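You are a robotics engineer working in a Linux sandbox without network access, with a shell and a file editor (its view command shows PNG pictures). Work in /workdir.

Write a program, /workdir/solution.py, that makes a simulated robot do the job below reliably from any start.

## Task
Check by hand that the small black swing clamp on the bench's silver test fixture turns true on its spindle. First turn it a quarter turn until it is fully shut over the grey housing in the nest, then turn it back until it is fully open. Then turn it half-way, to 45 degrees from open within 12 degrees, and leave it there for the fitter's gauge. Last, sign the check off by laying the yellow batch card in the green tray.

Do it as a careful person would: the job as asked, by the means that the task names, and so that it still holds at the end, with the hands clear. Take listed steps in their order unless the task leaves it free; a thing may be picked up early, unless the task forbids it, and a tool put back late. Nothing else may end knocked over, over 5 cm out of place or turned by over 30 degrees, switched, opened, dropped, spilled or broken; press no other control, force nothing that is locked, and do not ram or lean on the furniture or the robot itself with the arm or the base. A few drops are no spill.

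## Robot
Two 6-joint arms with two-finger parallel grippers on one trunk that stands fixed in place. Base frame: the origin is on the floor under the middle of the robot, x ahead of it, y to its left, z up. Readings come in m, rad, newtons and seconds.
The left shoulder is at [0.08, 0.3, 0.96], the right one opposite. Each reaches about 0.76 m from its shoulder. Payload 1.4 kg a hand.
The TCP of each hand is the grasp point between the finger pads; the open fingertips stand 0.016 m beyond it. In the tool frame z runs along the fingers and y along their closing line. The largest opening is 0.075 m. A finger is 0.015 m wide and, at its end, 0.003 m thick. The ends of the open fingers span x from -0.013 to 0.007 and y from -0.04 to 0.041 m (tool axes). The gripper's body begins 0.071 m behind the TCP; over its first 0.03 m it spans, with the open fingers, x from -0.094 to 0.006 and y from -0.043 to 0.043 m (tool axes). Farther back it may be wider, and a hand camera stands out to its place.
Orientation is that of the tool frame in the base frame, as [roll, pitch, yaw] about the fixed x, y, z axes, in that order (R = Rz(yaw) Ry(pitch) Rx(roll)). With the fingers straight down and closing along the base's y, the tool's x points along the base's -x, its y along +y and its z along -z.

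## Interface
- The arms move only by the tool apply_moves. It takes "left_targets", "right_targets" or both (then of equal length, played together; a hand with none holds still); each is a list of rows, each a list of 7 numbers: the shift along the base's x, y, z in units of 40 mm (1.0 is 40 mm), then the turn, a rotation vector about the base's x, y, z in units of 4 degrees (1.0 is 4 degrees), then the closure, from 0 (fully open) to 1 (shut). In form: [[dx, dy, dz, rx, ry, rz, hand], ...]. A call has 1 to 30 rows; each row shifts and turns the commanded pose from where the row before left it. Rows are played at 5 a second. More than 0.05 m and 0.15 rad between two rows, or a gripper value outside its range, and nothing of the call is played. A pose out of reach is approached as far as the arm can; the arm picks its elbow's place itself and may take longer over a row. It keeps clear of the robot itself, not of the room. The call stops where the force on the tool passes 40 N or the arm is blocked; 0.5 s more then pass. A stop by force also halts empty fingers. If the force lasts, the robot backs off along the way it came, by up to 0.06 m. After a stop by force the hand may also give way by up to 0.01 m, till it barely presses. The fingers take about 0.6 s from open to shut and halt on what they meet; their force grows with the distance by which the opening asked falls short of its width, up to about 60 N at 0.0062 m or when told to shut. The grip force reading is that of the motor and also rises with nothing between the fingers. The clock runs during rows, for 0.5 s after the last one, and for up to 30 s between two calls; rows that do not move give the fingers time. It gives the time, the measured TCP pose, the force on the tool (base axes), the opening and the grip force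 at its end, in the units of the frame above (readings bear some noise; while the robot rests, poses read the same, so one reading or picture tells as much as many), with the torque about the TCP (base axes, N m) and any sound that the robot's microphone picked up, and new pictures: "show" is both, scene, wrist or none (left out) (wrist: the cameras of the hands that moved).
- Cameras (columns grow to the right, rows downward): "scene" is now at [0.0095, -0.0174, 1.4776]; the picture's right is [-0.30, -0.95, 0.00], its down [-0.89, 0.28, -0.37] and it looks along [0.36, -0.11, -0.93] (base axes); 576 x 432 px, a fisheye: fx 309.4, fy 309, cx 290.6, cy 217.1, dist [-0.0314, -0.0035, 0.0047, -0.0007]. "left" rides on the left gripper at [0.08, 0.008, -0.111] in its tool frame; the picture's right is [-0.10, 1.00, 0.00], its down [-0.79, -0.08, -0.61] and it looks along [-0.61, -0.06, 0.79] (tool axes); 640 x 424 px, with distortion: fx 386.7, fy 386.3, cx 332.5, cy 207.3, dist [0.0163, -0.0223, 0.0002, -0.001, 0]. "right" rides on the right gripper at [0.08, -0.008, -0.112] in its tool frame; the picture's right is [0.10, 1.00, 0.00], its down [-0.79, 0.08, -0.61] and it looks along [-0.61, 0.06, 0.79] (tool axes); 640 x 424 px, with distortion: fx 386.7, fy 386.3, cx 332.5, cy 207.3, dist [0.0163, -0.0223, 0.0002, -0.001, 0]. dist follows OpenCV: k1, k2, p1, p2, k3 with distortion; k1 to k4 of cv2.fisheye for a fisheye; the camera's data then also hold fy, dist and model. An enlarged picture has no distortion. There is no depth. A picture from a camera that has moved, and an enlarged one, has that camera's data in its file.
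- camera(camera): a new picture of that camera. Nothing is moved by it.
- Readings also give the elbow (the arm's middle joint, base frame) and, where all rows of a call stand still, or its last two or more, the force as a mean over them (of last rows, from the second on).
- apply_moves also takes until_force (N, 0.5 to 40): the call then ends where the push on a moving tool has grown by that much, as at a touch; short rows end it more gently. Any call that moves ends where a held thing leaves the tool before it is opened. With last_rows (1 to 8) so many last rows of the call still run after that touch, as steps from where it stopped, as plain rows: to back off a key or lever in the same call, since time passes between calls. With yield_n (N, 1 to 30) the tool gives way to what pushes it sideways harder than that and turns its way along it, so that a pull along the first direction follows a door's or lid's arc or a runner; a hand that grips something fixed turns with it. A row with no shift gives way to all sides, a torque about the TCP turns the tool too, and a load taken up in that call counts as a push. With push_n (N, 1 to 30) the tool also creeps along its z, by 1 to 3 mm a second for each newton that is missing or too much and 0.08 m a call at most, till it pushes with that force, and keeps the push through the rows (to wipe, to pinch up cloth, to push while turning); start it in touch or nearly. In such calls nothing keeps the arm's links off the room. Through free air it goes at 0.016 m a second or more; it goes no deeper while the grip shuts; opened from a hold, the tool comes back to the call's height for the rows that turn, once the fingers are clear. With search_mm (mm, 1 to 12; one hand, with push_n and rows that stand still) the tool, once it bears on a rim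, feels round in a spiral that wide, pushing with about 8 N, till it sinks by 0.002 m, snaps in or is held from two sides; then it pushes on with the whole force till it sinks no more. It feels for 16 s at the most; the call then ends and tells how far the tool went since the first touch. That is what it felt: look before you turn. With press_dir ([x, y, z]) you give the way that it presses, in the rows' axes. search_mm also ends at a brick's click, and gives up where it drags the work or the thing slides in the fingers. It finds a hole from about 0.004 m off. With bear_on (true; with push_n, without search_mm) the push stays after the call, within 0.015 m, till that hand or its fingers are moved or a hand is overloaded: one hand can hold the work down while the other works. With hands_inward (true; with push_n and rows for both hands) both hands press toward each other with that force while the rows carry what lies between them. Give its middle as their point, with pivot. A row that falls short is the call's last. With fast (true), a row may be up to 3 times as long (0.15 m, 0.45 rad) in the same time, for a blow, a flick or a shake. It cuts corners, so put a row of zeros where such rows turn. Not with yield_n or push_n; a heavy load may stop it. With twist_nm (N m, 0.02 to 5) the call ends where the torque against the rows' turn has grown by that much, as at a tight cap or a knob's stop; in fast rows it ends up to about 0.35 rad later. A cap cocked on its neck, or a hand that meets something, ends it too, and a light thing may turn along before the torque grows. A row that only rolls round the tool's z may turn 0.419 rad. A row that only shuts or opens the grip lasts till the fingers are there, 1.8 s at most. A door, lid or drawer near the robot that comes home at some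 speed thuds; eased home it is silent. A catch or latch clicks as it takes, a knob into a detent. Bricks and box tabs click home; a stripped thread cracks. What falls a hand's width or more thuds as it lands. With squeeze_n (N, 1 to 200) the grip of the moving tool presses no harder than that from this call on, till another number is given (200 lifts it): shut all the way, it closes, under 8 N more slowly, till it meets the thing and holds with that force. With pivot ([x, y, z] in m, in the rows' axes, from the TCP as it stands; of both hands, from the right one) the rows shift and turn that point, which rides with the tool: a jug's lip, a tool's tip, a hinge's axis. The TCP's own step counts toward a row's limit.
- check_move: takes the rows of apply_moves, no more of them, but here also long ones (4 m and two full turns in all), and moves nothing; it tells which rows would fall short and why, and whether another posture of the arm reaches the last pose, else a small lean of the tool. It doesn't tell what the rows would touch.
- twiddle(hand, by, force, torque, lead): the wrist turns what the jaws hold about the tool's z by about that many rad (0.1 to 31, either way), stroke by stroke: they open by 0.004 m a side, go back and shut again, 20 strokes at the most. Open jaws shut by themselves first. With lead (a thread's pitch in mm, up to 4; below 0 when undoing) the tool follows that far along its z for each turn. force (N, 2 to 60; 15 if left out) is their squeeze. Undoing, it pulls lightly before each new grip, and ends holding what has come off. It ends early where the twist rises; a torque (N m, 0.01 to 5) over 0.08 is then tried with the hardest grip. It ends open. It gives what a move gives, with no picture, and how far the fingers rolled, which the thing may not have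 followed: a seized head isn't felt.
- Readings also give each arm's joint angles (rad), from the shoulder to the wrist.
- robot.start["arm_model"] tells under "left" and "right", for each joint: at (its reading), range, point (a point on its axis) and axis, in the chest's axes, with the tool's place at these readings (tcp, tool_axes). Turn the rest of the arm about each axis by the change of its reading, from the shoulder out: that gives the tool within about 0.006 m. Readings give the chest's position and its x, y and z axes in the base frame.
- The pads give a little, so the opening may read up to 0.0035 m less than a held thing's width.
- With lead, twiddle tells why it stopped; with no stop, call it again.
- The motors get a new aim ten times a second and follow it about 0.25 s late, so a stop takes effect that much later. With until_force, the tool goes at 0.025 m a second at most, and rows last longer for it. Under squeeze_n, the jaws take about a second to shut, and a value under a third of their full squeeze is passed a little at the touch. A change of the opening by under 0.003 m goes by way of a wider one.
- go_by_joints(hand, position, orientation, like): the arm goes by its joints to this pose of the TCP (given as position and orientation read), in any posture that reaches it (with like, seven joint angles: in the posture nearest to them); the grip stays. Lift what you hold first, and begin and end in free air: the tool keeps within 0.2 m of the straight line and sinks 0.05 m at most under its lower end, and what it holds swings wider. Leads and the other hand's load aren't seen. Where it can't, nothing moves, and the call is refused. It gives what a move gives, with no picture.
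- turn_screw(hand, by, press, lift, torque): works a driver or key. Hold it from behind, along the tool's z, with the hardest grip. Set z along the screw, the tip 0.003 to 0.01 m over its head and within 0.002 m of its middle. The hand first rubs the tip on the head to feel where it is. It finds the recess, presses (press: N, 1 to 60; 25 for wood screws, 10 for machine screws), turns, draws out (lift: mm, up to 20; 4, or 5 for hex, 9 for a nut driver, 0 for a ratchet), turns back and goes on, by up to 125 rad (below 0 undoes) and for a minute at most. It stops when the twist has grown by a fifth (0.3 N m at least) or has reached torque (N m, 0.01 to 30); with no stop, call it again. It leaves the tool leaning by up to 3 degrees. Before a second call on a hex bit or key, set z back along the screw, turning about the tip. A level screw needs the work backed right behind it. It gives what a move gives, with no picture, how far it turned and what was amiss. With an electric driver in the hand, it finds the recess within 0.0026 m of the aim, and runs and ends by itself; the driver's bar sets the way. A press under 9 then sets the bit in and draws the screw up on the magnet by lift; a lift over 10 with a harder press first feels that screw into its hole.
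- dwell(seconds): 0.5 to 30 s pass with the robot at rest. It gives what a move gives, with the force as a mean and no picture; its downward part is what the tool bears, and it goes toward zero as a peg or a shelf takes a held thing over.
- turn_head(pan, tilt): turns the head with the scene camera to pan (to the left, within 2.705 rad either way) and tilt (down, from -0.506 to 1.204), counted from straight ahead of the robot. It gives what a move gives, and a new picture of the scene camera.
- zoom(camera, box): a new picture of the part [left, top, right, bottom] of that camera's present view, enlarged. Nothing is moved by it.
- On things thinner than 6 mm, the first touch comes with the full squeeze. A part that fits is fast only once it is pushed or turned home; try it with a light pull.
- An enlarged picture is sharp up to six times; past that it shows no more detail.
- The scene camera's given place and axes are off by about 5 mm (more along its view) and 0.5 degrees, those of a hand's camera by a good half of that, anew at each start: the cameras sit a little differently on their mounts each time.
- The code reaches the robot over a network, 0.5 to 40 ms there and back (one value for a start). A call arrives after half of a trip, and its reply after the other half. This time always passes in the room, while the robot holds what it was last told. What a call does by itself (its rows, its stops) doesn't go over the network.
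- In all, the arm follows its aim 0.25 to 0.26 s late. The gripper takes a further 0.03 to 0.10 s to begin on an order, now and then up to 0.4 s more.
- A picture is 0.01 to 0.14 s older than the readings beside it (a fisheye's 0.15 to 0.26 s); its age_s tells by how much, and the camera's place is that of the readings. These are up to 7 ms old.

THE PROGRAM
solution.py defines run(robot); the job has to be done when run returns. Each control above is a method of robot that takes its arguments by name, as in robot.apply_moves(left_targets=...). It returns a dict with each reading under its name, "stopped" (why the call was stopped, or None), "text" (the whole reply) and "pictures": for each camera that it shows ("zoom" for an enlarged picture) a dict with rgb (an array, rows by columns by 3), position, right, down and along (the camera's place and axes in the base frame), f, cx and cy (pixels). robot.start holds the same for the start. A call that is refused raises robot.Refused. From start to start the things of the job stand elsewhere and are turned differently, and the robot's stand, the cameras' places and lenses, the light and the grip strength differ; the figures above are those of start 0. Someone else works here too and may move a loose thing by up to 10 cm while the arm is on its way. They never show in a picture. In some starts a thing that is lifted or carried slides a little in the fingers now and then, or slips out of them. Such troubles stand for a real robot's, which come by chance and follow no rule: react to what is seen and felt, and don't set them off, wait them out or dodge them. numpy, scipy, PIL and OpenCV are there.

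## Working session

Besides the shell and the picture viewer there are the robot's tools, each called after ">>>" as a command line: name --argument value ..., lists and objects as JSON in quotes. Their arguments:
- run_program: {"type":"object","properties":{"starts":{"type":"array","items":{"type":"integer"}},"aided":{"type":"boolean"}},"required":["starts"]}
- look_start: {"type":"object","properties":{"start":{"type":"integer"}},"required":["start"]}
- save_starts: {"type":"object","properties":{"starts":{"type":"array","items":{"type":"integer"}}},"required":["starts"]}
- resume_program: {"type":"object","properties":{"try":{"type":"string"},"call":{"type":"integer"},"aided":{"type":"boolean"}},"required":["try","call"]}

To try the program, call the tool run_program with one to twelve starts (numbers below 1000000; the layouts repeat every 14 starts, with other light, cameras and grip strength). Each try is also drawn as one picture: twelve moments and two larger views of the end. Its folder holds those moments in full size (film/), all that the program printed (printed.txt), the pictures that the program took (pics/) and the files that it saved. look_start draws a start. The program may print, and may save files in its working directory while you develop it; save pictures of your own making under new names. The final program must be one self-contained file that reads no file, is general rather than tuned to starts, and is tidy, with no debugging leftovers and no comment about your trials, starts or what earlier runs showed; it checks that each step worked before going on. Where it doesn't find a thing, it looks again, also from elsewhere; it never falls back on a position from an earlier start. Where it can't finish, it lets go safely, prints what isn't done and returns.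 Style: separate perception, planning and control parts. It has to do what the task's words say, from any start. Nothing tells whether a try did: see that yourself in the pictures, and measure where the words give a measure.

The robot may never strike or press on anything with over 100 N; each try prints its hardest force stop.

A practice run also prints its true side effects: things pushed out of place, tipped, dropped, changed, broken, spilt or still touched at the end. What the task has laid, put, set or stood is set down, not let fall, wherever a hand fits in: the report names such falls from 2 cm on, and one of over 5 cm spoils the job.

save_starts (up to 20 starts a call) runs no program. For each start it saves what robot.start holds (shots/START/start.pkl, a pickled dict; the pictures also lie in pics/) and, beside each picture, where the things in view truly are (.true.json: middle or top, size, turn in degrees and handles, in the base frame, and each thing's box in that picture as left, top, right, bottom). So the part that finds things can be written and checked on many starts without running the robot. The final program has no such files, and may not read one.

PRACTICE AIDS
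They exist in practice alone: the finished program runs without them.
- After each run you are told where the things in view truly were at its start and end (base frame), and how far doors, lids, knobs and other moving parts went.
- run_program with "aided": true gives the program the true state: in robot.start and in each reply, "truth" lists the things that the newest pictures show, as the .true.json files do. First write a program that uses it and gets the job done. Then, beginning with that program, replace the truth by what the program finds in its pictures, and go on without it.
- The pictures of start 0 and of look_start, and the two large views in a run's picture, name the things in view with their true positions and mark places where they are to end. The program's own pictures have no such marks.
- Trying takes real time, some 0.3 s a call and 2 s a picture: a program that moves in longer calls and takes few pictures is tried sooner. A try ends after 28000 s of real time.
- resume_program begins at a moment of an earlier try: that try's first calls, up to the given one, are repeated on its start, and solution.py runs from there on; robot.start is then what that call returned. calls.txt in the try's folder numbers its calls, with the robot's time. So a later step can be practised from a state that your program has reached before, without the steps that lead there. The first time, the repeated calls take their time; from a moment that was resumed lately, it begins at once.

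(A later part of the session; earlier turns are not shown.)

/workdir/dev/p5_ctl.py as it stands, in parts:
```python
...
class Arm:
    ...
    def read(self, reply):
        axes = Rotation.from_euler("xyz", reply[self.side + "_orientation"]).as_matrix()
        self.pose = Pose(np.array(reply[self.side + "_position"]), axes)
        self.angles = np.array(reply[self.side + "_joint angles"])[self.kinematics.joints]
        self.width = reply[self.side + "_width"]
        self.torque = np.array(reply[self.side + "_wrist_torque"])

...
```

>>> run_program --starts '[1,2,4,5,6,7]' --aided true

```text
start 1: the program ran to its end; ended at 277 s after 171 calls; force stops 0; side effects: none; picture: runs/017_start1/film.png
truly, at the start (base frame, m): test fixture clamp middle [0.738, 0.237, 1.064], turned to 0.0 degrees (shut 90.0, open 0.0); batch card middle [0.435, 0.176, 0.88], turned -143.0 degrees; green pass tray middle [0.407, -0.141, 0.902], turned 93.0 degrees; top drawer middle [0.552, -0.455, 0.676], slid to 0.0 (shut 0.0, open 0.42); terminal block middle [0.59, 0.034, 0.905], turned -90.0 degrees; switch housing middle [0.602, 0.012, 0.896], turned -90.0 degrees; switch housing middle [0.602, -0.132, 0.896], turned -87.0 degrees; terminal block middle [0.589, -0.111, 0.905], turned -87.0 degrees
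truly, at the end (base frame, m): test fixture clamp middle [0.748, 0.241, 1.06], turned to 43.7 degrees (shut 90.0, open 0.0); batch card middle [0.428, -0.155, 0.884], turned -113.0 degrees; green pass tray middle [0.407, -0.141, 0.902], turned 93.0 degrees; terminal block middle [0.57, 0.4, 0.893], turned -87.0 degrees; terminal block middle [0.565, 0.31, 0.893], turned -114.0 degrees
truly, parts that move: test fixture clamp turns from 90 (shut) to 0 (open) degrees: 0 at the start, 0 to 90 on the way, 43.7 at the end; top drawer slides from 0 (shut) to 420 (open) mm: 0 at the start, 0 to 0 on the way, 0 at the end; test fixture clamp spindle slides from 0 (shut) to 8 (open) mm: 0 at the start, 0 to 8 on the way, 3.9 at the end; press ram slides from -1 (shut) to 52 (open) mm: -0 at the start, -0 to -0 on the way, -0 at the end; test fixture clamp pad slides from 0 (shut) to 3 (open) mm: -0 at the start, -0 to 1.2 on the way, -0 at the end; test fixture tilting table turns from 0 (shut) to 65 (open) degrees: 0 at the start, 0 to 0 on the way, 0 at the end; press lever turns from 0 (shut) to 70 (open) degrees: -0 at the start, -0 to -0 on the way, -0 at the end; air valve turns from 0 (shut) to 90 (open) degrees: 90 at the start, 90 to 90 on the way, 90 at the end
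 1.045] yaw40 e [0, 14, 47] F [1, 1, 0] Tz -0.07 w 0.0 el2.46    card [0.414, -0.154, 1.025] -107.0 27
V held_card (0.418 -0.143 1.027 h73.2 t26.9) q [0.9] cpu0.1
V tray (0.411 -0.127 0.884 h93.5 t0.1) q [0.68, 0.68] cpu0.2
V plan_lay [[[0.38, -0.216, 0.944] 40.065] [[-0.07, 0.098], [-0.007, -0.013], [0.059, 0.025], [-0.004, 0.135]] (0.417 -0.141 0.875 h93.5 t0.1)] q [] cpu0.9
M 251 r carry [0.38, -0.203, 1.049] yaw40 e [0, 13, 50] F [0, 0, 1] Tz -0.02 w 0.0 el2.47    card [0.409, -0.161, 1.029] -108.0 27
V held_card (0.414 -0.149 1.032 h72.9 t26.1) q [0.9] cpu0.1
V tray (0.411 -0.127 0.884 h93.4 t0.1) q [0.65, 0.65] cpu0.2
V plan_lay [[[0.379, -0.211, 0.944] 40.067] [[-0.07, 0.098], [-0.007, -0.012], [0.059, 0.025], [-0.004, 0.135]] (0.417 -0.141 0.875 h93.4 t0.1)] q [] cpu0.8
M 252 r carry [0.378, -0.2, 1.047] yaw40 e [-1, 12, 48] F [1, -2, 1] Tz 0.04 w 0.0 el2.47    card [0.408, -0.159, 1.027] -108.0 27
V held_card (0.413 -0.147 1.030 h72.9 t26.4) q [0.9] cpu0.1
V tray (0.411 -0.127 0.884 h93.5 t0.1) q [0.65, 0.65] cpu0.1
V plan_lay [[[0.38, -0.216, 0.944] 40.064] [[-0.068, 0.098], [-0.005, -0.013], [0.061, 0.025], [-0.002, 0.135]] (0.417 -0.141 0.875 h93.5 t0.1)] q [] cpu0.8
M 254 r carry [0.38, -0.203, 1.047] yaw40 e [0, 13, 48] F [2, 1, 2] Tz -0.07 w 0.0 el2.47    card [0.408, -0.161, 1.027] -108.0 27
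M 258 r reach<lay [0.378, -0.218, 0.943] yaw41 e [-1, 12, 48] F [0, 1, 2] Tz -0.05 w 0.0 el2.83    card [0.407, -0.176, 0.923] -107.0 27
M 262 r lay [0.394, -0.204, 0.915] yaw41 e [-2, 11, 46] F [-3, -2, -1] Tz 0.03 w 0.0338 el2.37    card [0.43, -0.159, 0.898] -110.0 11
M 265 r lay [0.372, -0.223, 0.943] yaw41 e [-3, 11, 40] F [-2, 2, -3] Tz -0.08 w 0.0338 el2.35    card [0.428, -0.155, 0.884] -113.0 0
M 267 r lay [0.353, -0.238, 0.986] yaw41 e [-2, 12, 41] F [0, 1, -3] Tz -0.06 w 0.0338 el2.25    card [0.428, -0.155, 0.884] -113.0 0
M 269 r rest [0.353, -0.238, 1.053] yaw40 e [-2, 12, 44] F [-2, 0, -3] Tz -0.03 w 0.0338 el1.98    card [0.428, -0.155, 0.884] -113.0 0
M 273 r travel<rest [0.314, -0.392, 1.09] yaw2 e [80, 115, 41] F [-2, 2, -5] Tz 0.03 w 0.0338 el1.56    card [0.428, -0.155, 0.884] -113.0 0
M 277 r travel<rest [0.232, -0.493, 1.094] yaw-49 e [-1, 14, 45] F [-2, 3, -3] Tz 0.03 w 0.0338 el1.38    card [0.428, -0.155, 0.884] -113.0 0
V tray (0.411 -0.126 0.884 h93.6 t0.2) q [0.99] cpu0.0
V survey [(0.433 -0.142 0.888 h67.2 t0.1) (0.411 -0.126 0.884 h93.6 t0.2) (0.335 -0.150 0.888 h4.5 t0.0)] q [0.99] cpu0.3
The card lies in the tray.
Done.

start 2: the program ran to its end; ended at 460 s after 283 calls; force stops 0; side effects: none; picture: runs/017_start2/film.png
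truly, at the start (base frame, m): test fixture clamp middle [0.738, 0.187, 1.064], turned to 0.0 degrees (shut 90.0, open 0.0); batch card middle [0.534, -0.011, 0.88], turned -122.0 degrees; green pass tray middle [0.447, -0.331, 0.902], turned -22.0 degrees; terminal block middle [0.65, 0.276, 0.893], turned -87.0 degrees; terminal block middle [0.645, 0.186, 0.893], turned -114.0 degrees; switch housing middle [0.648, 0.5, 0.892], turned -87.0 degrees
truly, at the end (base frame, m): test fixture clamp middle [0.749, 0.192, 1.06], turned to 46.1 degrees (shut 90.0, open 0.0); batch card middle [0.448, -0.336, 0.884], turned -164.0 degrees; green pass tray middle [0.447, -0.331, 0.902], turned -22.0 degrees; switch housing middle [0.648, 0.5, 0.892], turned -87.0 degrees
truly, parts that move: test fixture clamp turns from 90 (shut) to 0 (open) degrees: 0 at the start, 0 to 90 on the way, 46.1 at the end; press ram slides from -1 (shut) to 52 (open) mm: -0 at the start, -0 to -0 on the way, -0 at the end; test fixture clamp spindle slides from 0 (shut) to 8 (open) mm: 0 at the start, 0 to 8 on the way, 4.1 at the end; press lever turns from 0 (shut) to 70 (open) degrees: -0 at the start, -0 to -0 on the way, -0 at the end; test fixture tilting table turns from 0 (shut) to 65 (open) degrees: 0 at the start, 0 to 0 on the way, 0 at the end; test fixture clamp pad slides from 0 (shut) to 3 (open) mm: -0 at the start, -0 to 1.2 on the way, -0 at the end; air valve turns from 0 (shut) to 90 (open) degrees: 90 at the start, 90 to 90 on the way, 90 at the end; main switch turns from 0 (shut) to 90 (open) degrees: 90 at the start, 90 to 90 on the way, 90 at the end
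reach<pinch [0.295, -0.054, 0.879] yaw5 e [1, -2, -1] F [-1, 3, -2] Tz -0.09 w 0.0499 el2.47    card [0.349, -0.037, 0.88] -124.0 0
M 427 r set_jaws<pinch [0.301, -0.053, 0.904] yaw3 e [7, -1, 24] F [-1, -1, 4] Tz 0.01 w 0.0 el2.46    card [0.353, -0.037, 0.896] -122.0 16
M 431 r pinch [0.362, -0.057, 0.965] yaw5 e [-2, -5, 0] F [-2, -4, -1] Tz -0.02 w 0.0 el2.30    card [0.407, -0.037, 0.944] -118.0 24
V held_card (0.401 -0.041 0.945 h62.6 t24.7) q [0.9] cpu0.1
V tray (0.444 -0.333 0.879 h158.8 t0.3) q [0.94, 0.95] cpu0.2
V plan_lay [[[0.407, -0.29, 0.936] -58.870] [[-0.099, 0.057], [0.005, -0.016], [0.048, 0.046], [-0.055, 0.119]] (0.445 -0.319 0.871 h158.8 t0.3)] q [] cpu0.7
M 434 r carry [0.363, -0.054, 0.986] yaw5 e [-1, -2, -5] F [1, 0, -3] Tz -0.02 w 0.0 el2.24    card [0.409, -0.035, 0.964] -118.0 25
M 438 r carry [0.408, -0.291, 0.993] yaw-58 e [1, 0, 2] F [-2, -3, -1] Tz 0.02 w 0.0 el1.79    card [0.455, -0.315, 0.977] -179.0 28
V held_card None q [] cpu0.0
V tray None q [0.22] cpu0.1
V tray (0.443 -0.333 0.879 h158.5 t0.3) q [0.22, 0.47] cpu0.2
V plan_lay [[[0.407, -0.29, 0.936] -58.827] [[-0.099, 0.057], [0.005, -0.016], [0.048, 0.046], [-0.055, 0.119]] (0.445 -0.319 0.871 h158.5 t0.3)] q [] cpu0.7
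M 441 r reach<lay [0.408, -0.288, 0.94] yaw-59 e [2, 1, 5] F [0, 0, 2] Tz 0.03 w 0.0 el1.90    card [0.454, -0.314, 0.923] -179.0 28
M 442 r reach<lay [0.407, -0.289, 0.935] yaw-59 e [2, 2, 4] F [0, 0, 2] Tz 0.02 w 0.0 el1.92    card [0.454, -0.315, 0.919] -179.0 28
M 446 r lay [0.414, -0.308, 0.912] yaw-58 e [-1, 0, 4] F [-4, -1, 0] Tz -0.05 w 0.0341 el1.83    card [0.448, -0.336, 0.884] -164.0 0
M 450 r lay [0.399, -0.285, 0.937] yaw-60 e [-1, -1, -5] F [0, 0, -2] Tz 0.04 w 0.0341 el1.75    card [0.448, -0.336, 0.884] -164.0 0
M 452 r lay [0.386, -0.263, 0.98] yaw-60 e [-1, -1, -4] F [1, -1, -2] Tz 0.05 w 0.0341 el1.62    card [0.448, -0.336, 0.884] -164.0 0
M 453 l travel<rest [0.231, 0.509, 1.003] yaw51 e [-2, 2, -46] F [-2, -1, -2] Tz -0.01 w 0.0 el1.80    card [0.448, -0.336, 0.884] -164.0 0
M 454 r rest [0.385, -0.261, 1.007] yaw-60 e [-2, 1, -2] F [0, -1, -3] Tz 0.03 w 0.0341 el1.51    card [0.448, -0.336, 0.884] -164.0 0
M 460 r travel<rest [0.235, -0.509, 1.052] yaw-51 e [1, -2, 3] F [3, -2, 2] Tz 0.02 w 0.0341 el1.56    card [0.448, -0.336, 0.884] -164.0 0
V tray (0.444 -0.333 0.878 h158.7 t0.2) q [0.99] cpu0.1
V survey [(0.443 -0.339 0.886 h16.7 t0.1) (0.444 -0.333 0.878 h158.7 t0.2) None] q [0.99] cpu0.3
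The card lies in the tray.
Done.

start 4: the program ran to its end; ended at 305 s after 183 calls; force stops 0; side effects: none; picture: runs/017_start4/film.png
truly, at the start (base frame, m): test fixture clamp middle [0.738, 0.287, 1.064], turned to 0.0 degrees (shut 90.0, open 0.0); batch card middle [0.533, 0.107, 0.88], turned -44.0 degrees; green pass tray middle [0.461, -0.198, 0.902], turned -179.0 degrees; top drawer middle [0.552, -0.405, 0.676], slid to 0.0 (shut 0.0, open 0.42); terminal block middle [0.645, 0.284, 0.893], turned -114.0 degrees; terminal block middle [0.65, 0.374, 0.893], turned -87.0 degrees; terminal block middle [0.67, 0.008, 0.905], turned -90.0 degrees; switch housing middle [0.682, -0.158, 0.896], turned -87.0 degrees; terminal block middle [0.669, -0.137, 0.905], turned -87.0 degrees
truly, at the end (base frame, m): test fixture clamp middle [0.749, 0.291, 1.06], turned to 44.7 degrees (shut 90.0, open 0.0); batch card middle [0.494, -0.194, 0.884], turned -30.0 degrees; green pass tray middle [0.461, -0.198, 0.902], turned -179.0 degrees
truly, parts that move: test fixture clamp turns from 90 (shut) to 0 (open) degrees: 0 at the start, 0 to 90 on the way, 44.7 at the end; top drawer slides from 0 (shut) to 420 (open) mm: 0 at the start, 0 to 0 on the way, 0 at the end; test fixture clamp spindle slides from 0 (shut) to 8 (open) mm: 0 at the start, 0 to 8 on the way, 4 at the end; test fixture clamp pad slides from 0 (shut) to 3 (open) mm: -0 at the start, -0 to 1.2 on the way, -0 at the end; test fixture tilting table turns from 0 (shut) to 65 (open) degrees: 0 at the start, 0 to 0 on the way, 0 at the end; press ram slides from -1 (shut) to 52 (open) mm: -0 at the start, -0 to -0 on the way, -0 at the end; press lever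 turns from 0 (shut) to 70 (open) degrees: -0 at the start, -0 to -0 on the way, -0 at the end; air valve turns from 0 (shut) to 90 (open) degrees: 90 at the start, 90 to 90 on the way, 90 at the end
 2] Tz -0.03 w 0.05 el1.49    card [0.355, 0.102, 0.88] -43.0 0
M 267 r reach<pinch [0.279, 0.129, 0.9] yaw5 e [-1, 3, 6] F [0, -1, 1] Tz -0.02 w 0.05 el1.49    card [0.355, 0.102, 0.88] -43.0 0
V find [(0.352 0.115 0.891 h137.2 t3.0) [1.9, -4.6, -2.1] 0.667] q [0.65, 1.0, 0.78] cpu0.2
M 269 r reach<pinch [0.295, 0.128, 0.899] yaw5 e [-1, 1, 7] F [-1, 0, 1] Tz -0.02 w 0.05 el1.50    card [0.355, 0.102, 0.88] -43.0 0
M 273 r set_jaws<pinch [0.3, 0.13, 0.922] yaw3 e [3, 3, 29] F [0, 6, 4] Tz 0.17 w 0.0013 el1.48    card [0.36, 0.103, 0.898] -45.0 16
M 277 r pinch [0.364, 0.125, 0.974] yaw4 e [-3, -1, -4] F [0, -1, 0] Tz -0.05 w 0.0 el1.33    card [0.419, 0.101, 0.937] -47.0 28
V held_card (0.419 0.089 0.939 h133.4 t27.7) q [0.91] cpu0.1
V tray (0.465 -0.208 0.881 h0.6 t0.0) q [0.83, 0.83] cpu0.2
V plan_lay [[[0.424, -0.206, 0.959] 32.214] [[-0.007, -0.015], [0.088, 0.07], [0.037, 0.127], [-0.058, 0.041]] (0.460 -0.184 0.892 h0.6 t0.0)] q [] cpu0.9
M 280 r carry [0.365, 0.126, 1.005] yaw4 e [-1, 0, -9] F [1, 0, -3] Tz -0.02 w 0.0 el1.23    card [0.42, 0.102, 0.967] -47.0 28
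M 286 r carry [0.423, -0.207, 1.014] yaw32 e [0, -1, 0] F [3, 2, -1] Tz -0.07 w 0.0 el2.49    card [0.474, -0.202, 0.974] -19.0 31
V held_card (0.473 -0.212 0.978 h160.6 t31.3) q [0.86] cpu0.1
V tray (0.462 -0.208 0.881 h0.6 t0.3) q [0.86, 0.86] cpu0.1
V plan_lay [[[0.42, -0.199, 0.959] 24.345] [[-0.012, -0.017], [0.08, 0.071], [0.027, 0.126], [-0.064, 0.038]] (0.458 -0.183 0.892 h0.6 t0.3)] q [] cpu0.7
M 289 r reach<lay [0.421, -0.2, 0.962] yaw25 e [0, -1, 4] F [0, -1, 2] Tz 0.06 w 0.0 el2.65    card [0.473, -0.203, 0.923] -26.0 32
M 290 r reach<lay [0.421, -0.198, 0.961] yaw24 e [1, 0, 6] F [0, -1, 2] Tz 0.06 w 0.0 el2.65    card [0.474, -0.202, 0.921] -27.0 31
M 294 r lay [0.436, -0.192, 0.928] yaw24 e [-1, -1, 1] F [-4, -2, -1] Tz 0.02 w 0.0344 el2.17    card [0.491, -0.198, 0.9] -27.0 13
M 297 r lay [0.411, -0.203, 0.955] yaw24 e [-1, 0, -6] F [0, 1, -1] Tz 0.0 w 0.0344 el2.17    card [0.494, -0.194, 0.884] -30.0 0
M 299 r lay [0.388, -0.213, 0.999] yaw24 e [0, 1, -5] F [0, 0, -2] Tz -0.01 w 0.0344 el2.10    card [0.494, -0.194, 0.884] -30.0 0
M 305 r travel<rest [0.234, -0.505, 1.049] yaw-50 e [0, 2, 0] F [-2, 3, -3] Tz 0.1 w 0.0344 el1.58    card [0.494, -0.194, 0.884] -30.0 0
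V tray (0.462 -0.208 0.881 h0.7 t0.2) q [0.98] cpu0.1
V survey [(0.493 -0.205 0.889 h149.8 t0.1) (0.462 -0.208 0.881 h0.7 t0.2) (0.348 -0.209 0.889 h1.5 t0.0)] q [0.98] cpu0.3
The card lies in the tray.
Done.

start 5: the program ran to its end; ended at 112 s after 69 calls; force stops 0; side effects: none; picture: runs/017_start5/film.png
truly, at the start (base frame, m): test fixture clamp middle [0.738, 0.187, 1.064], turned to 0.0 degrees (shut 90.0, open 0.0); batch card middle [0.452, 0.101, 0.88], turned -144.0 degrees; green pass tray middle [0.473, -0.199, 0.902], turned -98.0 degrees; terminal block middle [0.65, 0.315, 0.893], turned -87.0 degrees; terminal block middle [0.645, 0.225, 0.893], turned -114.0 degrees; top drawer middle [0.552, -0.505, 0.676], slid to 0.0 (shut 0.0, open 0.42); switch housing middle [0.648, 0.5, 0.892], turned -87.0 degrees; terminal block middle [0.669, -0.196, 0.905], turned -87.0 degrees; switch housing middle [0.682, -0.217, 0.896], turned -87.0 degrees
truly, at the end (base frame, m): test fixture clamp middle [0.749, 0.192, 1.06], turned to 49.1 degrees (shut 90.0, open 0.0); batch card middle [0.452, 0.101, 0.88], turned -144.0 degrees; green pass tray middle [0.473, -0.199, 0.902], turned -98.0 degrees; test fixture clamp spindle middle [0.738, 0.202, 1.04], slid to 0.0044 (shut 0.0, open 0.008); terminal block middle [0.792, 0.233, 1.04], turned -90.0 degrees; test fixture clamp pad middle [0.771, 0.173, 1.047], slid to -0.0 (shut 0.0, open 0.003); test fixture tilting table middle [0.793, 0.213, 1.01], turned to 0.0 degrees (shut 0.0, open 65.0); switch housing middle [0.804, 0.211, 1.031], turned -90.0 degrees; terminal block middle [0.65, 0.315, 0.893], turned -87.0 degrees; terminal block middle [0.645, 0.225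, 0.893], turned -114.0 degrees; switch housing middle [0.648, 0.5, 0.892], turned -87.0 degrees; terminal block middle [0.67, -0.051, 0.905], turned -90.0 degrees; press ram middle [0.784, 0.623, 1.074], slid to -0.0 (shut -0.001, open 0.052); switch housing middle [0.682, -0.073, 0.896], turned -90.0 degrees; air valve middle [1.015, 0.118, 0.953], turned to 90.0 degrees (shut 0.0, open 90.0); switch housing middle [0.788, -0.073, 0.896], turned -92.0 degrees
truly, parts that move: test fixture clamp turns from 90 (shut) to 0 (open) degrees: 0 at the start, 0 to 90 on the way, 49.1 at the end; top drawer slides from 0 (shut) to 420 (open) mm: 0 at the start, 0 to 0 on the way, 0 at the end; press ram slides from -1 (shut) to 52 (open) mm: -0 at the start, -0 to -0 on the way, -0 at the end; test fixture clamp spindle slides from 0 (shut) to 8 (open) mm: 0 at the start, 0 to 8 on the way, 4.4 at the end; press lever turns from 0 (shut) to 70 (open) degrees: -0 at the start, -0 to -0 on the way, -0 at the end; test fixture tilting table turns from 0 (shut) to 65 (open) degrees: 0 at the start, 0 to 0 on the way, 0 at the end; test fixture clamp pad slides from 0 (shut) to 3 (open) mm: -0 at the start, -0 to 1.2 on the way, -0 at the end; air valve turns from 0 (shut) to 90 (open) degrees: 90 at the start, 90 to 90 on the way, 90 at the end
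 76 l swing<turn_home [0.758, 0.199, 1.056] yaw-1 e [-4, 3, 5] F [-14, 3, 0] Tz -0.18 w 0.0075 el1.15    ang 88.2
M 77 l swing<turn_home [0.758, 0.199, 1.056] yaw1 e [-4, 3, 5] F [-16, 4, -1] Tz -0.39 w 0.0075 el1.14 click   ang 89.8
M 79 l swing<turn_home [0.759, 0.199, 1.056] yaw3 e [-4, 2, 5] F [-21, 5, 1] Tz -0.73 w 0.0078 el1.13    ang 90.0
M 80 l set_jaws<let_go [0.76, 0.198, 1.056] yaw4 e [-2, 2, 5] F [-6, 1, 0] Tz -0.07 w 0.0398 el1.11    ang 90.0
M 84 l let_go<turn_to [0.672, 0.19, 1.056] yaw4 e [2, 1, -6] F [5, -2, -1] Tz -0.07 w 0.0398 el1.68    ang 90.0
M 87 l circle_to<inspect [0.688, 0.265, 1.07] yaw-46 e [-1, -1, 7] F [-8, -1, 0] Tz 0.0 w 0.0398 el1.30    ang 90.0
V clamp_angle 90.765 q [0.27, 0.39, 0.79, 0.77] cpu0.8
The clamp stands at 91 degrees from open.
V plan_stroke [False 0.623 90.765 49.429] q [] cpu0.0
M 90 l circle_to<take_hold [0.673, 0.196, 1.055] yaw0 e [-1, 0, -5] F [-3, 2, -1] Tz -0.04 w 0.0398 el1.70    ang 90.0
M 92 l take_hold<turn_to [0.692, 0.194, 1.058] yaw0 e [-2, -2, 5] F [-6, 1, 0] Tz 0.03 w 0.0398 el1.60    ang 90.0
V find [(0.756 0.203 1.024 h-0.6 t3.4) [4.4, -0.0, -3.7] 0.591] q [0.19, 0.74, 0.13] cpu0.4
M 94 l reach<take_hold [0.712, 0.202, 1.052] yaw1 e [-3, -2, 7] F [-4, 1, 0] Tz 0.02 w 0.0398 el1.51    ang 90.0
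M 94 l reach<take_hold [0.713, 0.203, 1.049] yaw1 e [-2, -2, 8] F [-5, 1, 0] Tz 0.01 w 0.0398 el1.50    ang 90.0
V find [(0.757 0.202 1.027 h-2.2 t1.7) [4.4, -0.0, -3.7] 0.591] q [0.17, 0.85, 0.34] cpu0.8
M 97 l reach<take_hold [0.731, 0.202, 1.052] yaw1 e [-2, -1, 8] F [-8, 1, 0] Tz 0.07 w 0.0398 el1.38    ang 90.0
M 98 l reach<take_hold [0.762, 0.202, 1.055] yaw1 e [-2, -1, 8] F [-7, 1, 0] Tz 0.03 w 0.0398 el1.14    ang 90.0
M 101 l set_jaws<take_hold [0.762, 0.202, 1.055] yaw1 e [-1, -1, 8] F [-5, 0, 0] Tz -0.15 w 0.0075 el1.14    ang 90.0
M 105 l swing<turn_to [0.762, 0.197, 1.062] yaw-40 e [-1, -2, 11] F [-7, -1, 1] Tz 0.06 w 0.0077 el0.79    ang 49.1
M 107 l set_jaws<let_go [0.763, 0.197, 1.062] yaw-40 e [0, -2, 11] F [-6, 0, 0] Tz 0.07 w 0.0398 el0.79    ang 49.1
M 110 l let_go<turn_to [0.695, 0.258, 1.054] yaw-40 e [2, -1, -8] F [6, 0, 1] Tz 0.08 w 0.0398 el1.37    ang 49.1
M 112 l circle_to<inspect [0.69, 0.27, 1.063] yaw-46 e [-1, -1, 7] F [-6, -2, 0] Tz 0.07 w 0.0398 el1.31    ang 49.1
V clamp_angle 49.565 q [0.77, 0.37, 0.38, 0.76] cpu0.6
V plan_stroke None q [] cpu0.0
Stopped, as the clamp did not get to 0 degrees. Not done: open the clamp, set the clamp half-way, lay the card in the tray.

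start 6: the program ran to its end; ended at 290 s after 179 calls; force stops 0; side effects: none; picture: runs/017_start6/film.png
truly, at the start (base frame, m): test fixture clamp middle [0.738, 0.287, 1.064], turned to 0.0 degrees (shut 90.0, open 0.0); batch card middle [0.442, 0.133, 0.88], turned -103.0 degrees; green pass tray middle [0.426, -0.14, 0.902], turned -66.0 degrees; terminal block middle [0.614, 0.36, 0.893], turned -114.0 degrees; top drawer middle [0.552, -0.405, 0.676], slid to 0.0 (shut 0.0, open 0.42); terminal block middle [0.639, 0.084, 0.905], turned -90.0 degrees; terminal block middle [0.619, 0.45, 0.893], turned -87.0 degrees; switch housing middle [0.651, 0.062, 0.896], turned -90.0 degrees
truly, at the end (base frame, m): test fixture clamp middle [0.749, 0.291, 1.06], turned to 44.6 degrees (shut 90.0, open 0.0); batch card middle [0.456, -0.152, 0.884], turned -68.0 degrees; green pass tray middle [0.426, -0.14, 0.902], turned -66.0 degrees; terminal block middle [0.619, 0.45, 0.893], turned -87.0 degrees; terminal block middle [0.614, 0.36, 0.893], turned -114.0 degrees; switch housing middle [0.648, 0.6, 0.892], turned -87.0 degrees
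truly, parts that move: test fixture clamp turns from 90 (shut) to 0 (open) degrees: 0 at the start, 0 to 90 on the way, 44.6 at the end; top drawer slides from 0 (shut) to 420 (open) mm: 0 at the start, 0 to 0 on the way, 0 at the end; test fixture clamp spindle slides from 0 (shut) to 8 (open) mm: 0 at the start, 0 to 8 on the way, 4 at the end; test fixture clamp pad slides from 0 (shut) to 3 (open) mm: -0 at the start, -0 to 1.2 on the way, -0 at the end; test fixture tilting table turns from 0 (shut) to 65 (open) degrees: 0 at the start, 0 to 0 on the way, 0 at the end; press ram slides from -1 (shut) to 52 (open) mm: -0 at the start, -0 to -0 on the way, -0 at the end; press lever turns from 0 (shut) to 70 (open) degrees: -0 at the start, -0 to -0 on the way, -0 at the end; air valve turns from 0 (shut) to 90 (open) degrees: 90 at the start, 90 to 90 on the way, 90 at the end
Tz -0.01 w 0.05 el1.65    card [0.338, 0.132, 0.88] -104.0 0
V find [(0.356 0.126 0.874 h77.7 t5.4) [1.4, -3.1, 2.3] 0.671] q [0.67, 0.99, 0.99] cpu0.5
M 255 r reach<pinch [0.316, 0.111, 0.882] yaw5 e [-2, -1, 3] F [-2, -4, 1] Tz -0.03 w 0.05 el1.64    card [0.338, 0.132, 0.88] -104.0 0
M 259 r set_jaws<pinch [0.321, 0.114, 0.899] yaw4 e [3, 2, 20] F [0, 4, 4] Tz 0.04 w 0.0 el1.61    card [0.342, 0.132, 0.892] -104.0 18
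M 263 r pinch [0.385, 0.109, 0.957] yaw5 e [-3, -2, -6] F [-1, -2, -1] Tz -0.04 w 0.0 el1.47    card [0.404, 0.128, 0.946] -102.0 24
V held_card (0.417 0.125 0.950 h77.5 t23.3) q [0.92] cpu0.1
V tray (0.439 -0.141 0.884 h113.6 t0.1) q [0.71, 0.71] cpu0.1
V plan_lay [[[0.424, -0.192, 0.933] 30.143] [[-0.081, 0.025], [0.04, -0.012], [0.062, 0.061], [-0.059, 0.098]] (0.444 -0.144 0.873 h113.6 t0.1)] q [] cpu0.7
M 265 r carry [0.386, 0.111, 0.979] yaw5 e [-2, -1, -9] F [-1, -3, -2] Tz -0.02 w 0.0 el1.42    card [0.406, 0.13, 0.969] -102.0 23
M 270 r carry [0.426, -0.191, 0.991] yaw30 e [2, 2, 3] F [2, 2, 1] Tz -0.04 w 0.0 el2.46    card [0.444, -0.166, 0.982] -78.0 31
V held_card (0.454 -0.168 0.990 h102.5 t31.0) q [0.83] cpu0.1
V tray (0.438 -0.140 0.884 h113.6 t0.1) q [0.61, 0.61] cpu0.1
V plan_lay [[[0.419, -0.182, 0.933] 30.283] [[-0.073, 0.023], [0.047, -0.018], [0.072, 0.054], [-0.048, 0.095]] (0.444 -0.143 0.873 h113.6 t0.1)] q [] cpu0.6
M 273 r reach<lay [0.418, -0.185, 0.932] yaw31 e [1, -1, 2] F [-1, -2, 2] Tz 0.05 w 0.0 el2.62    card [0.437, -0.162, 0.923] -76.0 32
M 274 r reach<lay [0.419, -0.184, 0.931] yaw31 e [0, -2, 1] F [0, -1, 2] Tz 0.05 w 0.0 el2.62    card [0.438, -0.16, 0.922] -77.0 32
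M 277 r lay [0.434, -0.172, 0.915] yaw30 e [-2, -1, 1] F [-3, -2, 0] Tz 0.02 w 0.0337 el2.20    card [0.454, -0.152, 0.895] -70.0 17
M 280 r lay [0.41, -0.184, 0.942] yaw30 e [-2, 0, -6] F [0, 0, -2] Tz -0.01 w 0.0337 el2.20    card [0.456, -0.152, 0.884] -68.0 0
M 282 r lay [0.388, -0.198, 0.985] yaw30 e [-1, 0, -4] F [1, 0, -2] Tz -0.03 w 0.0337 el2.14    card [0.456, -0.152, 0.884] -68.0 0
M 283 r rest [0.39, -0.197, 1.008] yaw30 e [1, 1, -1] F [-1, 0, -2] Tz -0.01 w 0.0337 el2.06    card [0.456, -0.152, 0.884] -68.0 0
M 290 r travel<rest [0.234, -0.505, 1.049] yaw-49 e [0, 2, 0] F [0, 2, -3] Tz 0.03 w 0.0337 el1.59    card [0.456, -0.152, 0.884] -68.0 0
V tray (0.439 -0.141 0.884 h113.7 t0.2) q [0.83] cpu0.1
V survey [(0.465 -0.155 0.894 h112.3 t0.0) (0.439 -0.141 0.884 h113.7 t0.2) None] q [0.83] cpu0.3
The card lies in the tray.
Done.

start 7: the program ran to its end; ended at 275 s after 169 calls; force stops 0; side effects: none; picture: runs/017_start7/film.png
truly, at the start (base frame, m): test fixture clamp middle [0.738, 0.287, 1.064], turned to 0.0 degrees (shut 90.0, open 0.0); batch card middle [0.531, 0.128, 0.88], turned 179.0 degrees; green pass tray middle [0.435, -0.174, 0.902], turned -77.0 degrees; top drawer middle [0.552, -0.405, 0.676], slid to 0.0 (shut 0.0, open 0.42); terminal block middle [0.645, 0.334, 0.893], turned -114.0 degrees; terminal block middle [0.65, 0.424, 0.893], turned -87.0 degrees; terminal block middle [0.67, 0.058, 0.905], turned -90.0 degrees; switch housing middle [0.682, 0.036, 0.896], turned -90.0 degrees
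truly, at the end (base frame, m): test fixture clamp middle [0.749, 0.292, 1.06], turned to 47.3 degrees (shut 90.0, open 0.0); batch card middle [0.456, -0.191, 0.884], turned 136.0 degrees; green pass tray middle [0.435, -0.174, 0.902], turned -77.0 degrees; terminal block middle [0.65, 0.424, 0.893], turned -87.0 degrees; switch housing middle [0.648, 0.6, 0.892], turned -87.0 degrees
truly, parts that move: test fixture clamp turns from 90 (shut) to 0 (open) degrees: 0 at the start, 0 to 90 on the way, 47.3 at the end; top drawer slides from 0 (shut) to 420 (open) mm: 0 at the start, 0 to 0 on the way, 0 at the end; test fixture clamp spindle slides from 0 (shut) to 8 (open) mm: 0 at the start, 0 to 8 on the way, 4.2 at the end; test fixture clamp pad slides from 0 (shut) to 3 (open) mm: -0 at the start, -0 to 1.2 on the way, -0 at the end; test fixture tilting table turns from 0 (shut) to 65 (open) degrees: 0 at the start, 0 to 0 on the way, 0 at the end; press ram slides from -1 (shut) to 52 (open) mm: -0 at the start, -0 to -0 on the way, -0 at the end; press lever turns from 0 (shut) to 70 (open) degrees: -0 at the start, -0 to -0 on the way, -0 at the end; air valve turns from 0 (shut) to 90 (open) degrees: 90 at the start, 90 to 90 on the way, 90 at the end
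, 0.13, 0.887] yaw5 e [0, 1, -5] F [-1, 3, 1] Tz -0.04 w 0.0499 el1.49    card [0.349, 0.129, 0.88] 180.0 0
V find [(0.351 0.129 0.882 h-0.9 t1.7) [4.2, 1.1, -5.4] 0.642] q [0.64, 1.0, 0.78] cpu0.3
M 240 r reach<pinch [0.302, 0.126, 0.888] yaw4 e [-1, 0, -5] F [0, 2, -1] Tz -0.05 w 0.0499 el1.50    card [0.349, 0.129, 0.88] 180.0 0
M 244 r set_jaws<pinch [0.308, 0.128, 0.915] yaw3 e [5, 1, 22] F [0, 0, 3] Tz 0.12 w 0.0 el1.49    card [0.355, 0.129, 0.899] 179.0 17
M 248 r pinch [0.37, 0.124, 0.972] yaw4 e [-3, -1, -6] F [-2, -1, -1] Tz -0.03 w 0.0 el1.34    card [0.413, 0.129, 0.948] -180.0 24
V held_card (0.406 0.123 0.962 h179.7 t24.4) q [0.81] cpu0.1
V tray (0.435 -0.174 0.894 h103.3 t0.1) q [0.6, 0.6] cpu0.2
V plan_lay [[[0.407, -0.145, 0.945] -45.124] [[0.032, -0.013], [0.04, 0.113], [-0.036, 0.118], [-0.044, -0.008]] (0.446 -0.168 0.880 h103.3 t0.1)] q [] cpu0.9
M 250 r carry [0.372, 0.125, 0.989] yaw4 e [-2, 0, -11] F [-1, 0, -2] Tz -0.01 w 0.0 el1.28    card [0.415, 0.13, 0.965] -180.0 25
M 255 r carry [0.407, -0.144, 0.999] yaw-45 e [0, 1, -2] F [0, 0, -1] Tz 0.01 w 0.0 el1.41    card [0.438, -0.171, 0.975] 132.0 29
V held_card None q [] cpu0.0
V tray None q [] cpu0.0
V tray None q [0.22] cpu0.3
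V plan_lay [[[0.407, -0.145, 0.945] -45.124] [[0.032, -0.013], [0.04, 0.113], [-0.036, 0.118], [-0.044, -0.008]] (0.446 -0.168 0.880 h103.3 t0.1)] q [] cpu1.0
M 258 r reach<lay [0.407, -0.144, 0.954] yaw-45 e [1, 3, 7] F [-1, 0, 0] Tz 0.03 w 0.0 el1.54    card [0.439, -0.172, 0.93] 132.0 30
M 259 r reach<lay [0.407, -0.145, 0.944] yaw-45 e [0, 3, 6] F [0, 1, 1] Tz -0.04 w 0.0 el1.57    card [0.438, -0.173, 0.92] 132.0 30
M 263 r lay [0.421, -0.161, 0.913] yaw-46 e [0, 1, -2] F [2, 2, 0] Tz -0.03 w 0.0335 el1.53    card [0.455, -0.189, 0.896] 136.0 11
M 266 r lay [0.402, -0.143, 0.942] yaw-47 e [1, -2, -7] F [2, 0, -1] Tz 0.08 w 0.0335 el1.45    card [0.456, -0.191, 0.884] 136.0 0
M 268 r lay [0.383, -0.123, 0.989] yaw-46 e [1, 0, -3] F [3, 3, 0] Tz 0.04 w 0.0335 el1.27    card [0.456, -0.191, 0.884] 136.0 0
M 269 r rest [0.383, -0.123, 1.008] yaw-45 e [1, 0, -1] F [-2, -4, -3] Tz 0.03 w 0.0335 el1.19    card [0.456, -0.191, 0.884] 136.0 0
M 275 r travel<rest [0.235, -0.508, 1.05] yaw-52 e [2, -1, 0] F [0, 1, 0] Tz -0.01 w 0.0335 el1.57    card [0.456, -0.191, 0.884] 136.0 0
V tray (0.436 -0.174 0.894 h102.6 t0.1) q [0.6] cpu0.1
V survey [(0.442 -0.194 0.906 h136.0 t0.1) (0.436 -0.174 0.894 h102.6 t0.1) None] q [0.6] cpu0.3
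The card lies in the tray.
Done.
```

```bash
cd /workdir/runs; cat > /workdir/dev/odd.py <<'E'
import sys,re
for d in sys.argv[1:]:
    print('==',d); L=open(d+'/printed.txt').read().splitlines(); prev=''; big={}
    for l in L:
        m=re.match(r'M \d+ (\w) (\S+) .* e \[(-?\d+), (-?\d+), (-?\d+)\] F \[(-?\d+), (-?\d+), (-?\d+)\]',l)
        show=False
        if m:
            e=[abs(int(m[i])) for i in(3,4,5)]; F=max(abs(int(m[i])) for i in(6,7,8))
            b=(max(e)>16 and not re.match('drag|press|set_jaws<pinch|travel',m[2])) or (m[2].startswith('travel') and 16<max(e)<70)
            show=(b and not big.get(m[1])) or F>22 or 'stopp' in l or 'thud' in l
            big[m[1]]=b
        elif not l.startswith('V') or 'yaw_limits' in l or 'plan_slide' in l or ('None' in l and ' tray ' not in l and 'survey' not in l and 'held_card' not in l): show=True
        if show: print(l[:165])
E
python3 ../dev/odd.py 017_*
```

```text
== 017_start1
V find [None [2.4, 1.8, -3.8] 0.647] q [0.29, 0.11, 0.11] cpu0.4
V find [None [2.4, 1.8, -3.8] 0.647] q [0.29, 0.1, 0.11] cpu0.4
Trying again: the hand's camera does not see the clamp
V yaw_limits [-46.338 36.662] q [] cpu0.1
The clamp stands at 90 degrees from open.
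The clamp stands at -0 degrees from open.
The clamp stands at 44 degrees from open.
V plan_slide [-0.08, -0.001, 0.0] q [] cpu0.0
M 225 r reach<pinch [0.264, 0.154, 0.902] yaw6 e [2, 7, 34] F [1, 0, 2] Tz 0.06 w 0.0499 el1.34    card [0.354, 0.174, 0.88] -143.0 0
M 240 r pinch [0.377, 0.155, 0.966] yaw6 e [-3, 10, 42] F [0, -2, -1] Tz -0.04 w 0.0 el1.20    card [0.419, 0.177, 0.947] -141.0 23
M 277 r travel<rest [0.232, -0.493, 1.094] yaw-49 e [-1, 14, 45] F [-2, 3, -3] Tz 0.03 w 0.0338 el1.38    card [0.428, -0.155, 0.884] -113.0 0
The card lies in the tray.
Done.
== 017_start2
V yaw_limits [-51.543 33.457] q [] cpu0.1
The clamp stands at 90 degrees from open.
The clamp stands at 0 degrees from open.
The clamp stands at 46 degrees from open.
V plan_slide [-0.186, 0.0, 0.0] q [] cpu0.0
Trying again: the card has been moved
V plan_slide [-0.19, 0.0, 0.0] q [] cpu0.0
M 221 l slide [0.53, -0.01, 0.919] yaw-40 e [-2, 1, -24] F [8, -4, 0] Tz 0.01 w 0.0229 el0.97    card [0.539, -0.014, 0.88] -122.0 0
Trying again: the card has been moved
M 231 l rest [0.536, -0.015, 0.976] yaw-40 e [-4, 2, -33] F [-3, 3, 1] Tz -0.01 w 0.0 el0.29    card [0.543, -0.017, 0.88] -122.0 0
M 239 l travel<rest [0.234, 0.509, 1.022] yaw49 e [0, 2, -27] F [1, 1, 1] Tz -0.05 w 0.0 el1.71    card [0.543, -0.017, 0.88] -122.0 0
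V plan_slide [-0.195, 0.0, 0.0] q [] cpu0.0
M 248 l travel<slide [0.535, -0.013, 0.961] yaw-39 e [-2, 1, -22] F [0, 0, 0] Tz 0.08 w 0.0499 el0.77    card [0.543, -0.017, 0.88] -122.0 0
M 258 l slide [0.542, -0.019, 0.952] yaw-40 e [-2, 1, -20] F [-7, 5, -2] Tz -0.01 w 0.0 el0.63    card [0.548, -0.02, 0.88] -122.0 0
Trying again: the card has been moved
M 267 l travel<rest [0.234, 0.508, 1.004] yaw49 e [1, 1, -45] F [2, 3, 2] Tz -0.02 w 0.0 el1.79    card [0.548, -0.02, 0.88] -122.0 0
V plan_slide [-0.2, 0.0, 0.0] q [] cpu0.0
M 276 l travel<slide [0.537, -0.012, 0.94] yaw-39 e [-3, 5, -41] F [-5, 4, -1] Tz 0.05 w 0.0506 el1.08    card [0.548, -0.02, 0.88] -122.0 0
M 287 l slide [0.544, -0.028, 0.956] yaw-40 e [-1, 2, -37] F [-5, 4, -1] Tz -0.05 w 0.0 el0.87    card [0.55, -0.026, 0.88] -122.0 0
Trying again: the card has been moved
M 296 l travel<rest [0.235, 0.509, 1.003] yaw48 e [1, 3, -46] F [3, 2, 2] Tz -0.04 w 0.0 el1.79    card [0.55, -0.026, 0.88] -122.0 0
V plan_slide [-0.202, 0.0, 0.0] q [] cpu0.0
M 305 l travel<slide [0.538, -0.019, 0.94] yaw-40 e [-4, 4, -41] F [-6, 4, -2] Tz 0.06 w 0.0504 el1.04    card [0.55, -0.026, 0.88] -122.0 0
M 315 l slide [0.55, -0.031, 0.953] yaw-41 e [1, 1, -39] F [-13, 9, -4] Tz -0.02 w 0.0 el0.81    card [0.554, -0.029, 0.88] -122.0 0
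Trying again: the card has been moved
M 325 l travel<rest [0.235, 0.509, 1.004] yaw49 e [1, 2, -45] F [0, 0, -1] Tz -0.08 w 0.0 el1.79    card [0.554, -0.029, 0.88] -122.0 0
V plan_slide [-0.206, 0.0, 0.0] q [] cpu0.0
M 334 l travel<slide [0.544, -0.024, 0.942] yaw-40 e [-2, 2, -40] F [-7, 4, -3] Tz -0.02 w 0.0499 el0.98    card [0.554, -0.029, 0.88] -122.0 0
V card_near None q [0.26] cpu0.1
V card_near None q [0.3] cpu0.3
V card_near None q [0.16] cpu0.1
M 358 l slide [0.35, -0.033, 0.943] yaw-40 e [-1, 2, -52] F [0, 0, -3] Tz 0.02 w 0.0 el1.80    card [0.452, -0.035, 0.88] -123.0 0
M 366 l travel<rest [0.233, 0.51, 1.002] yaw51 e [-1, 3, -47] F [3, 4, 2] Tz 0.03 w 0.0 el1.80    card [0.452, -0.035, 0.88] -123.0 0
V plan_slide [-0.103, 0.0, 0.0] q [] cpu0.0
M 374 l travel<slide [0.445, -0.029, 0.94] yaw-44 e [-2, 5, -44] F [-4, 4, -2] Tz 0.03 w 0.0499 el1.03    card [0.452, -0.035, 0.88] -123.0 0
M 396 l slide [0.331, -0.039, 0.94] yaw-44 e [-1, 3, -49] F [0, 2, -1] Tz -0.02 w 0.0 el1.49    card [0.349, -0.037, 0.88] -124.0 0
M 404 l travel<rest [0.233, 0.51, 1.004] yaw50 e [0, 3, -45] F [3, 2, 2] Tz 0.04 w 0.0 el1.79    card [0.349, -0.037, 0.88] -124.0 0
The card lies in the tray.
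Done.
== 017_start4
V yaw_limits [-46.709 45.291] q [] cpu0.1
The clamp stands at 90 degrees from open.
The clamp stands at 0 degrees from open.
The clamp stands at 45 degrees from open.
V plan_slide [-0.179, 0.0, 0.0] q [] cpu0.0
V plan_slide [-0.058, -0.001, 0.0] q [] cpu0.0
The card lies in the tray.
Done.
== 017_start5
V find [None [4.4, -0.0, -3.7] 0.591] q [0.28, 0.04, 0.21] cpu0.5
V find [None [4.4, -0.0, -3.7] 0.591] q [0.3, 0.04, 0.16] cpu0.4
Trying again: the hand's camera does not see the clamp
V yaw_limits [-40.713 22.287] q [] cpu0.2
The clamp stands at 91 degrees from open.
V plan_stroke None q [] cpu0.0
Stopped, as the clamp did not get to 0 degrees. Not done: open the clamp, set the clamp half-way, lay the card in the tray.
== 017_start6
V yaw_limits [-47.890 47.110] q [] cpu0.2
The clamp stands at 90 degrees from open.
The clamp stands at 0 degrees from open.
The clamp stands at 45 degrees from open.
V plan_slide [-0.106, 0.0, 0.0] q [] cpu0.0
V plan_slide [-0.039, 0.0, 0.0] q [] cpu0.0
The card lies in the tray.
Done.
== 017_start7
V yaw_limits [-47.388 47.612] q [] cpu0.2
The clamp stands at 90 degrees from open.
The clamp stands at -0 degrees from open.
The clamp stands at 47 degrees from open.
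V plan_slide [-0.183, 0.002, 0.0] q [] cpu0.0
The card lies in the tray.
Done.
```

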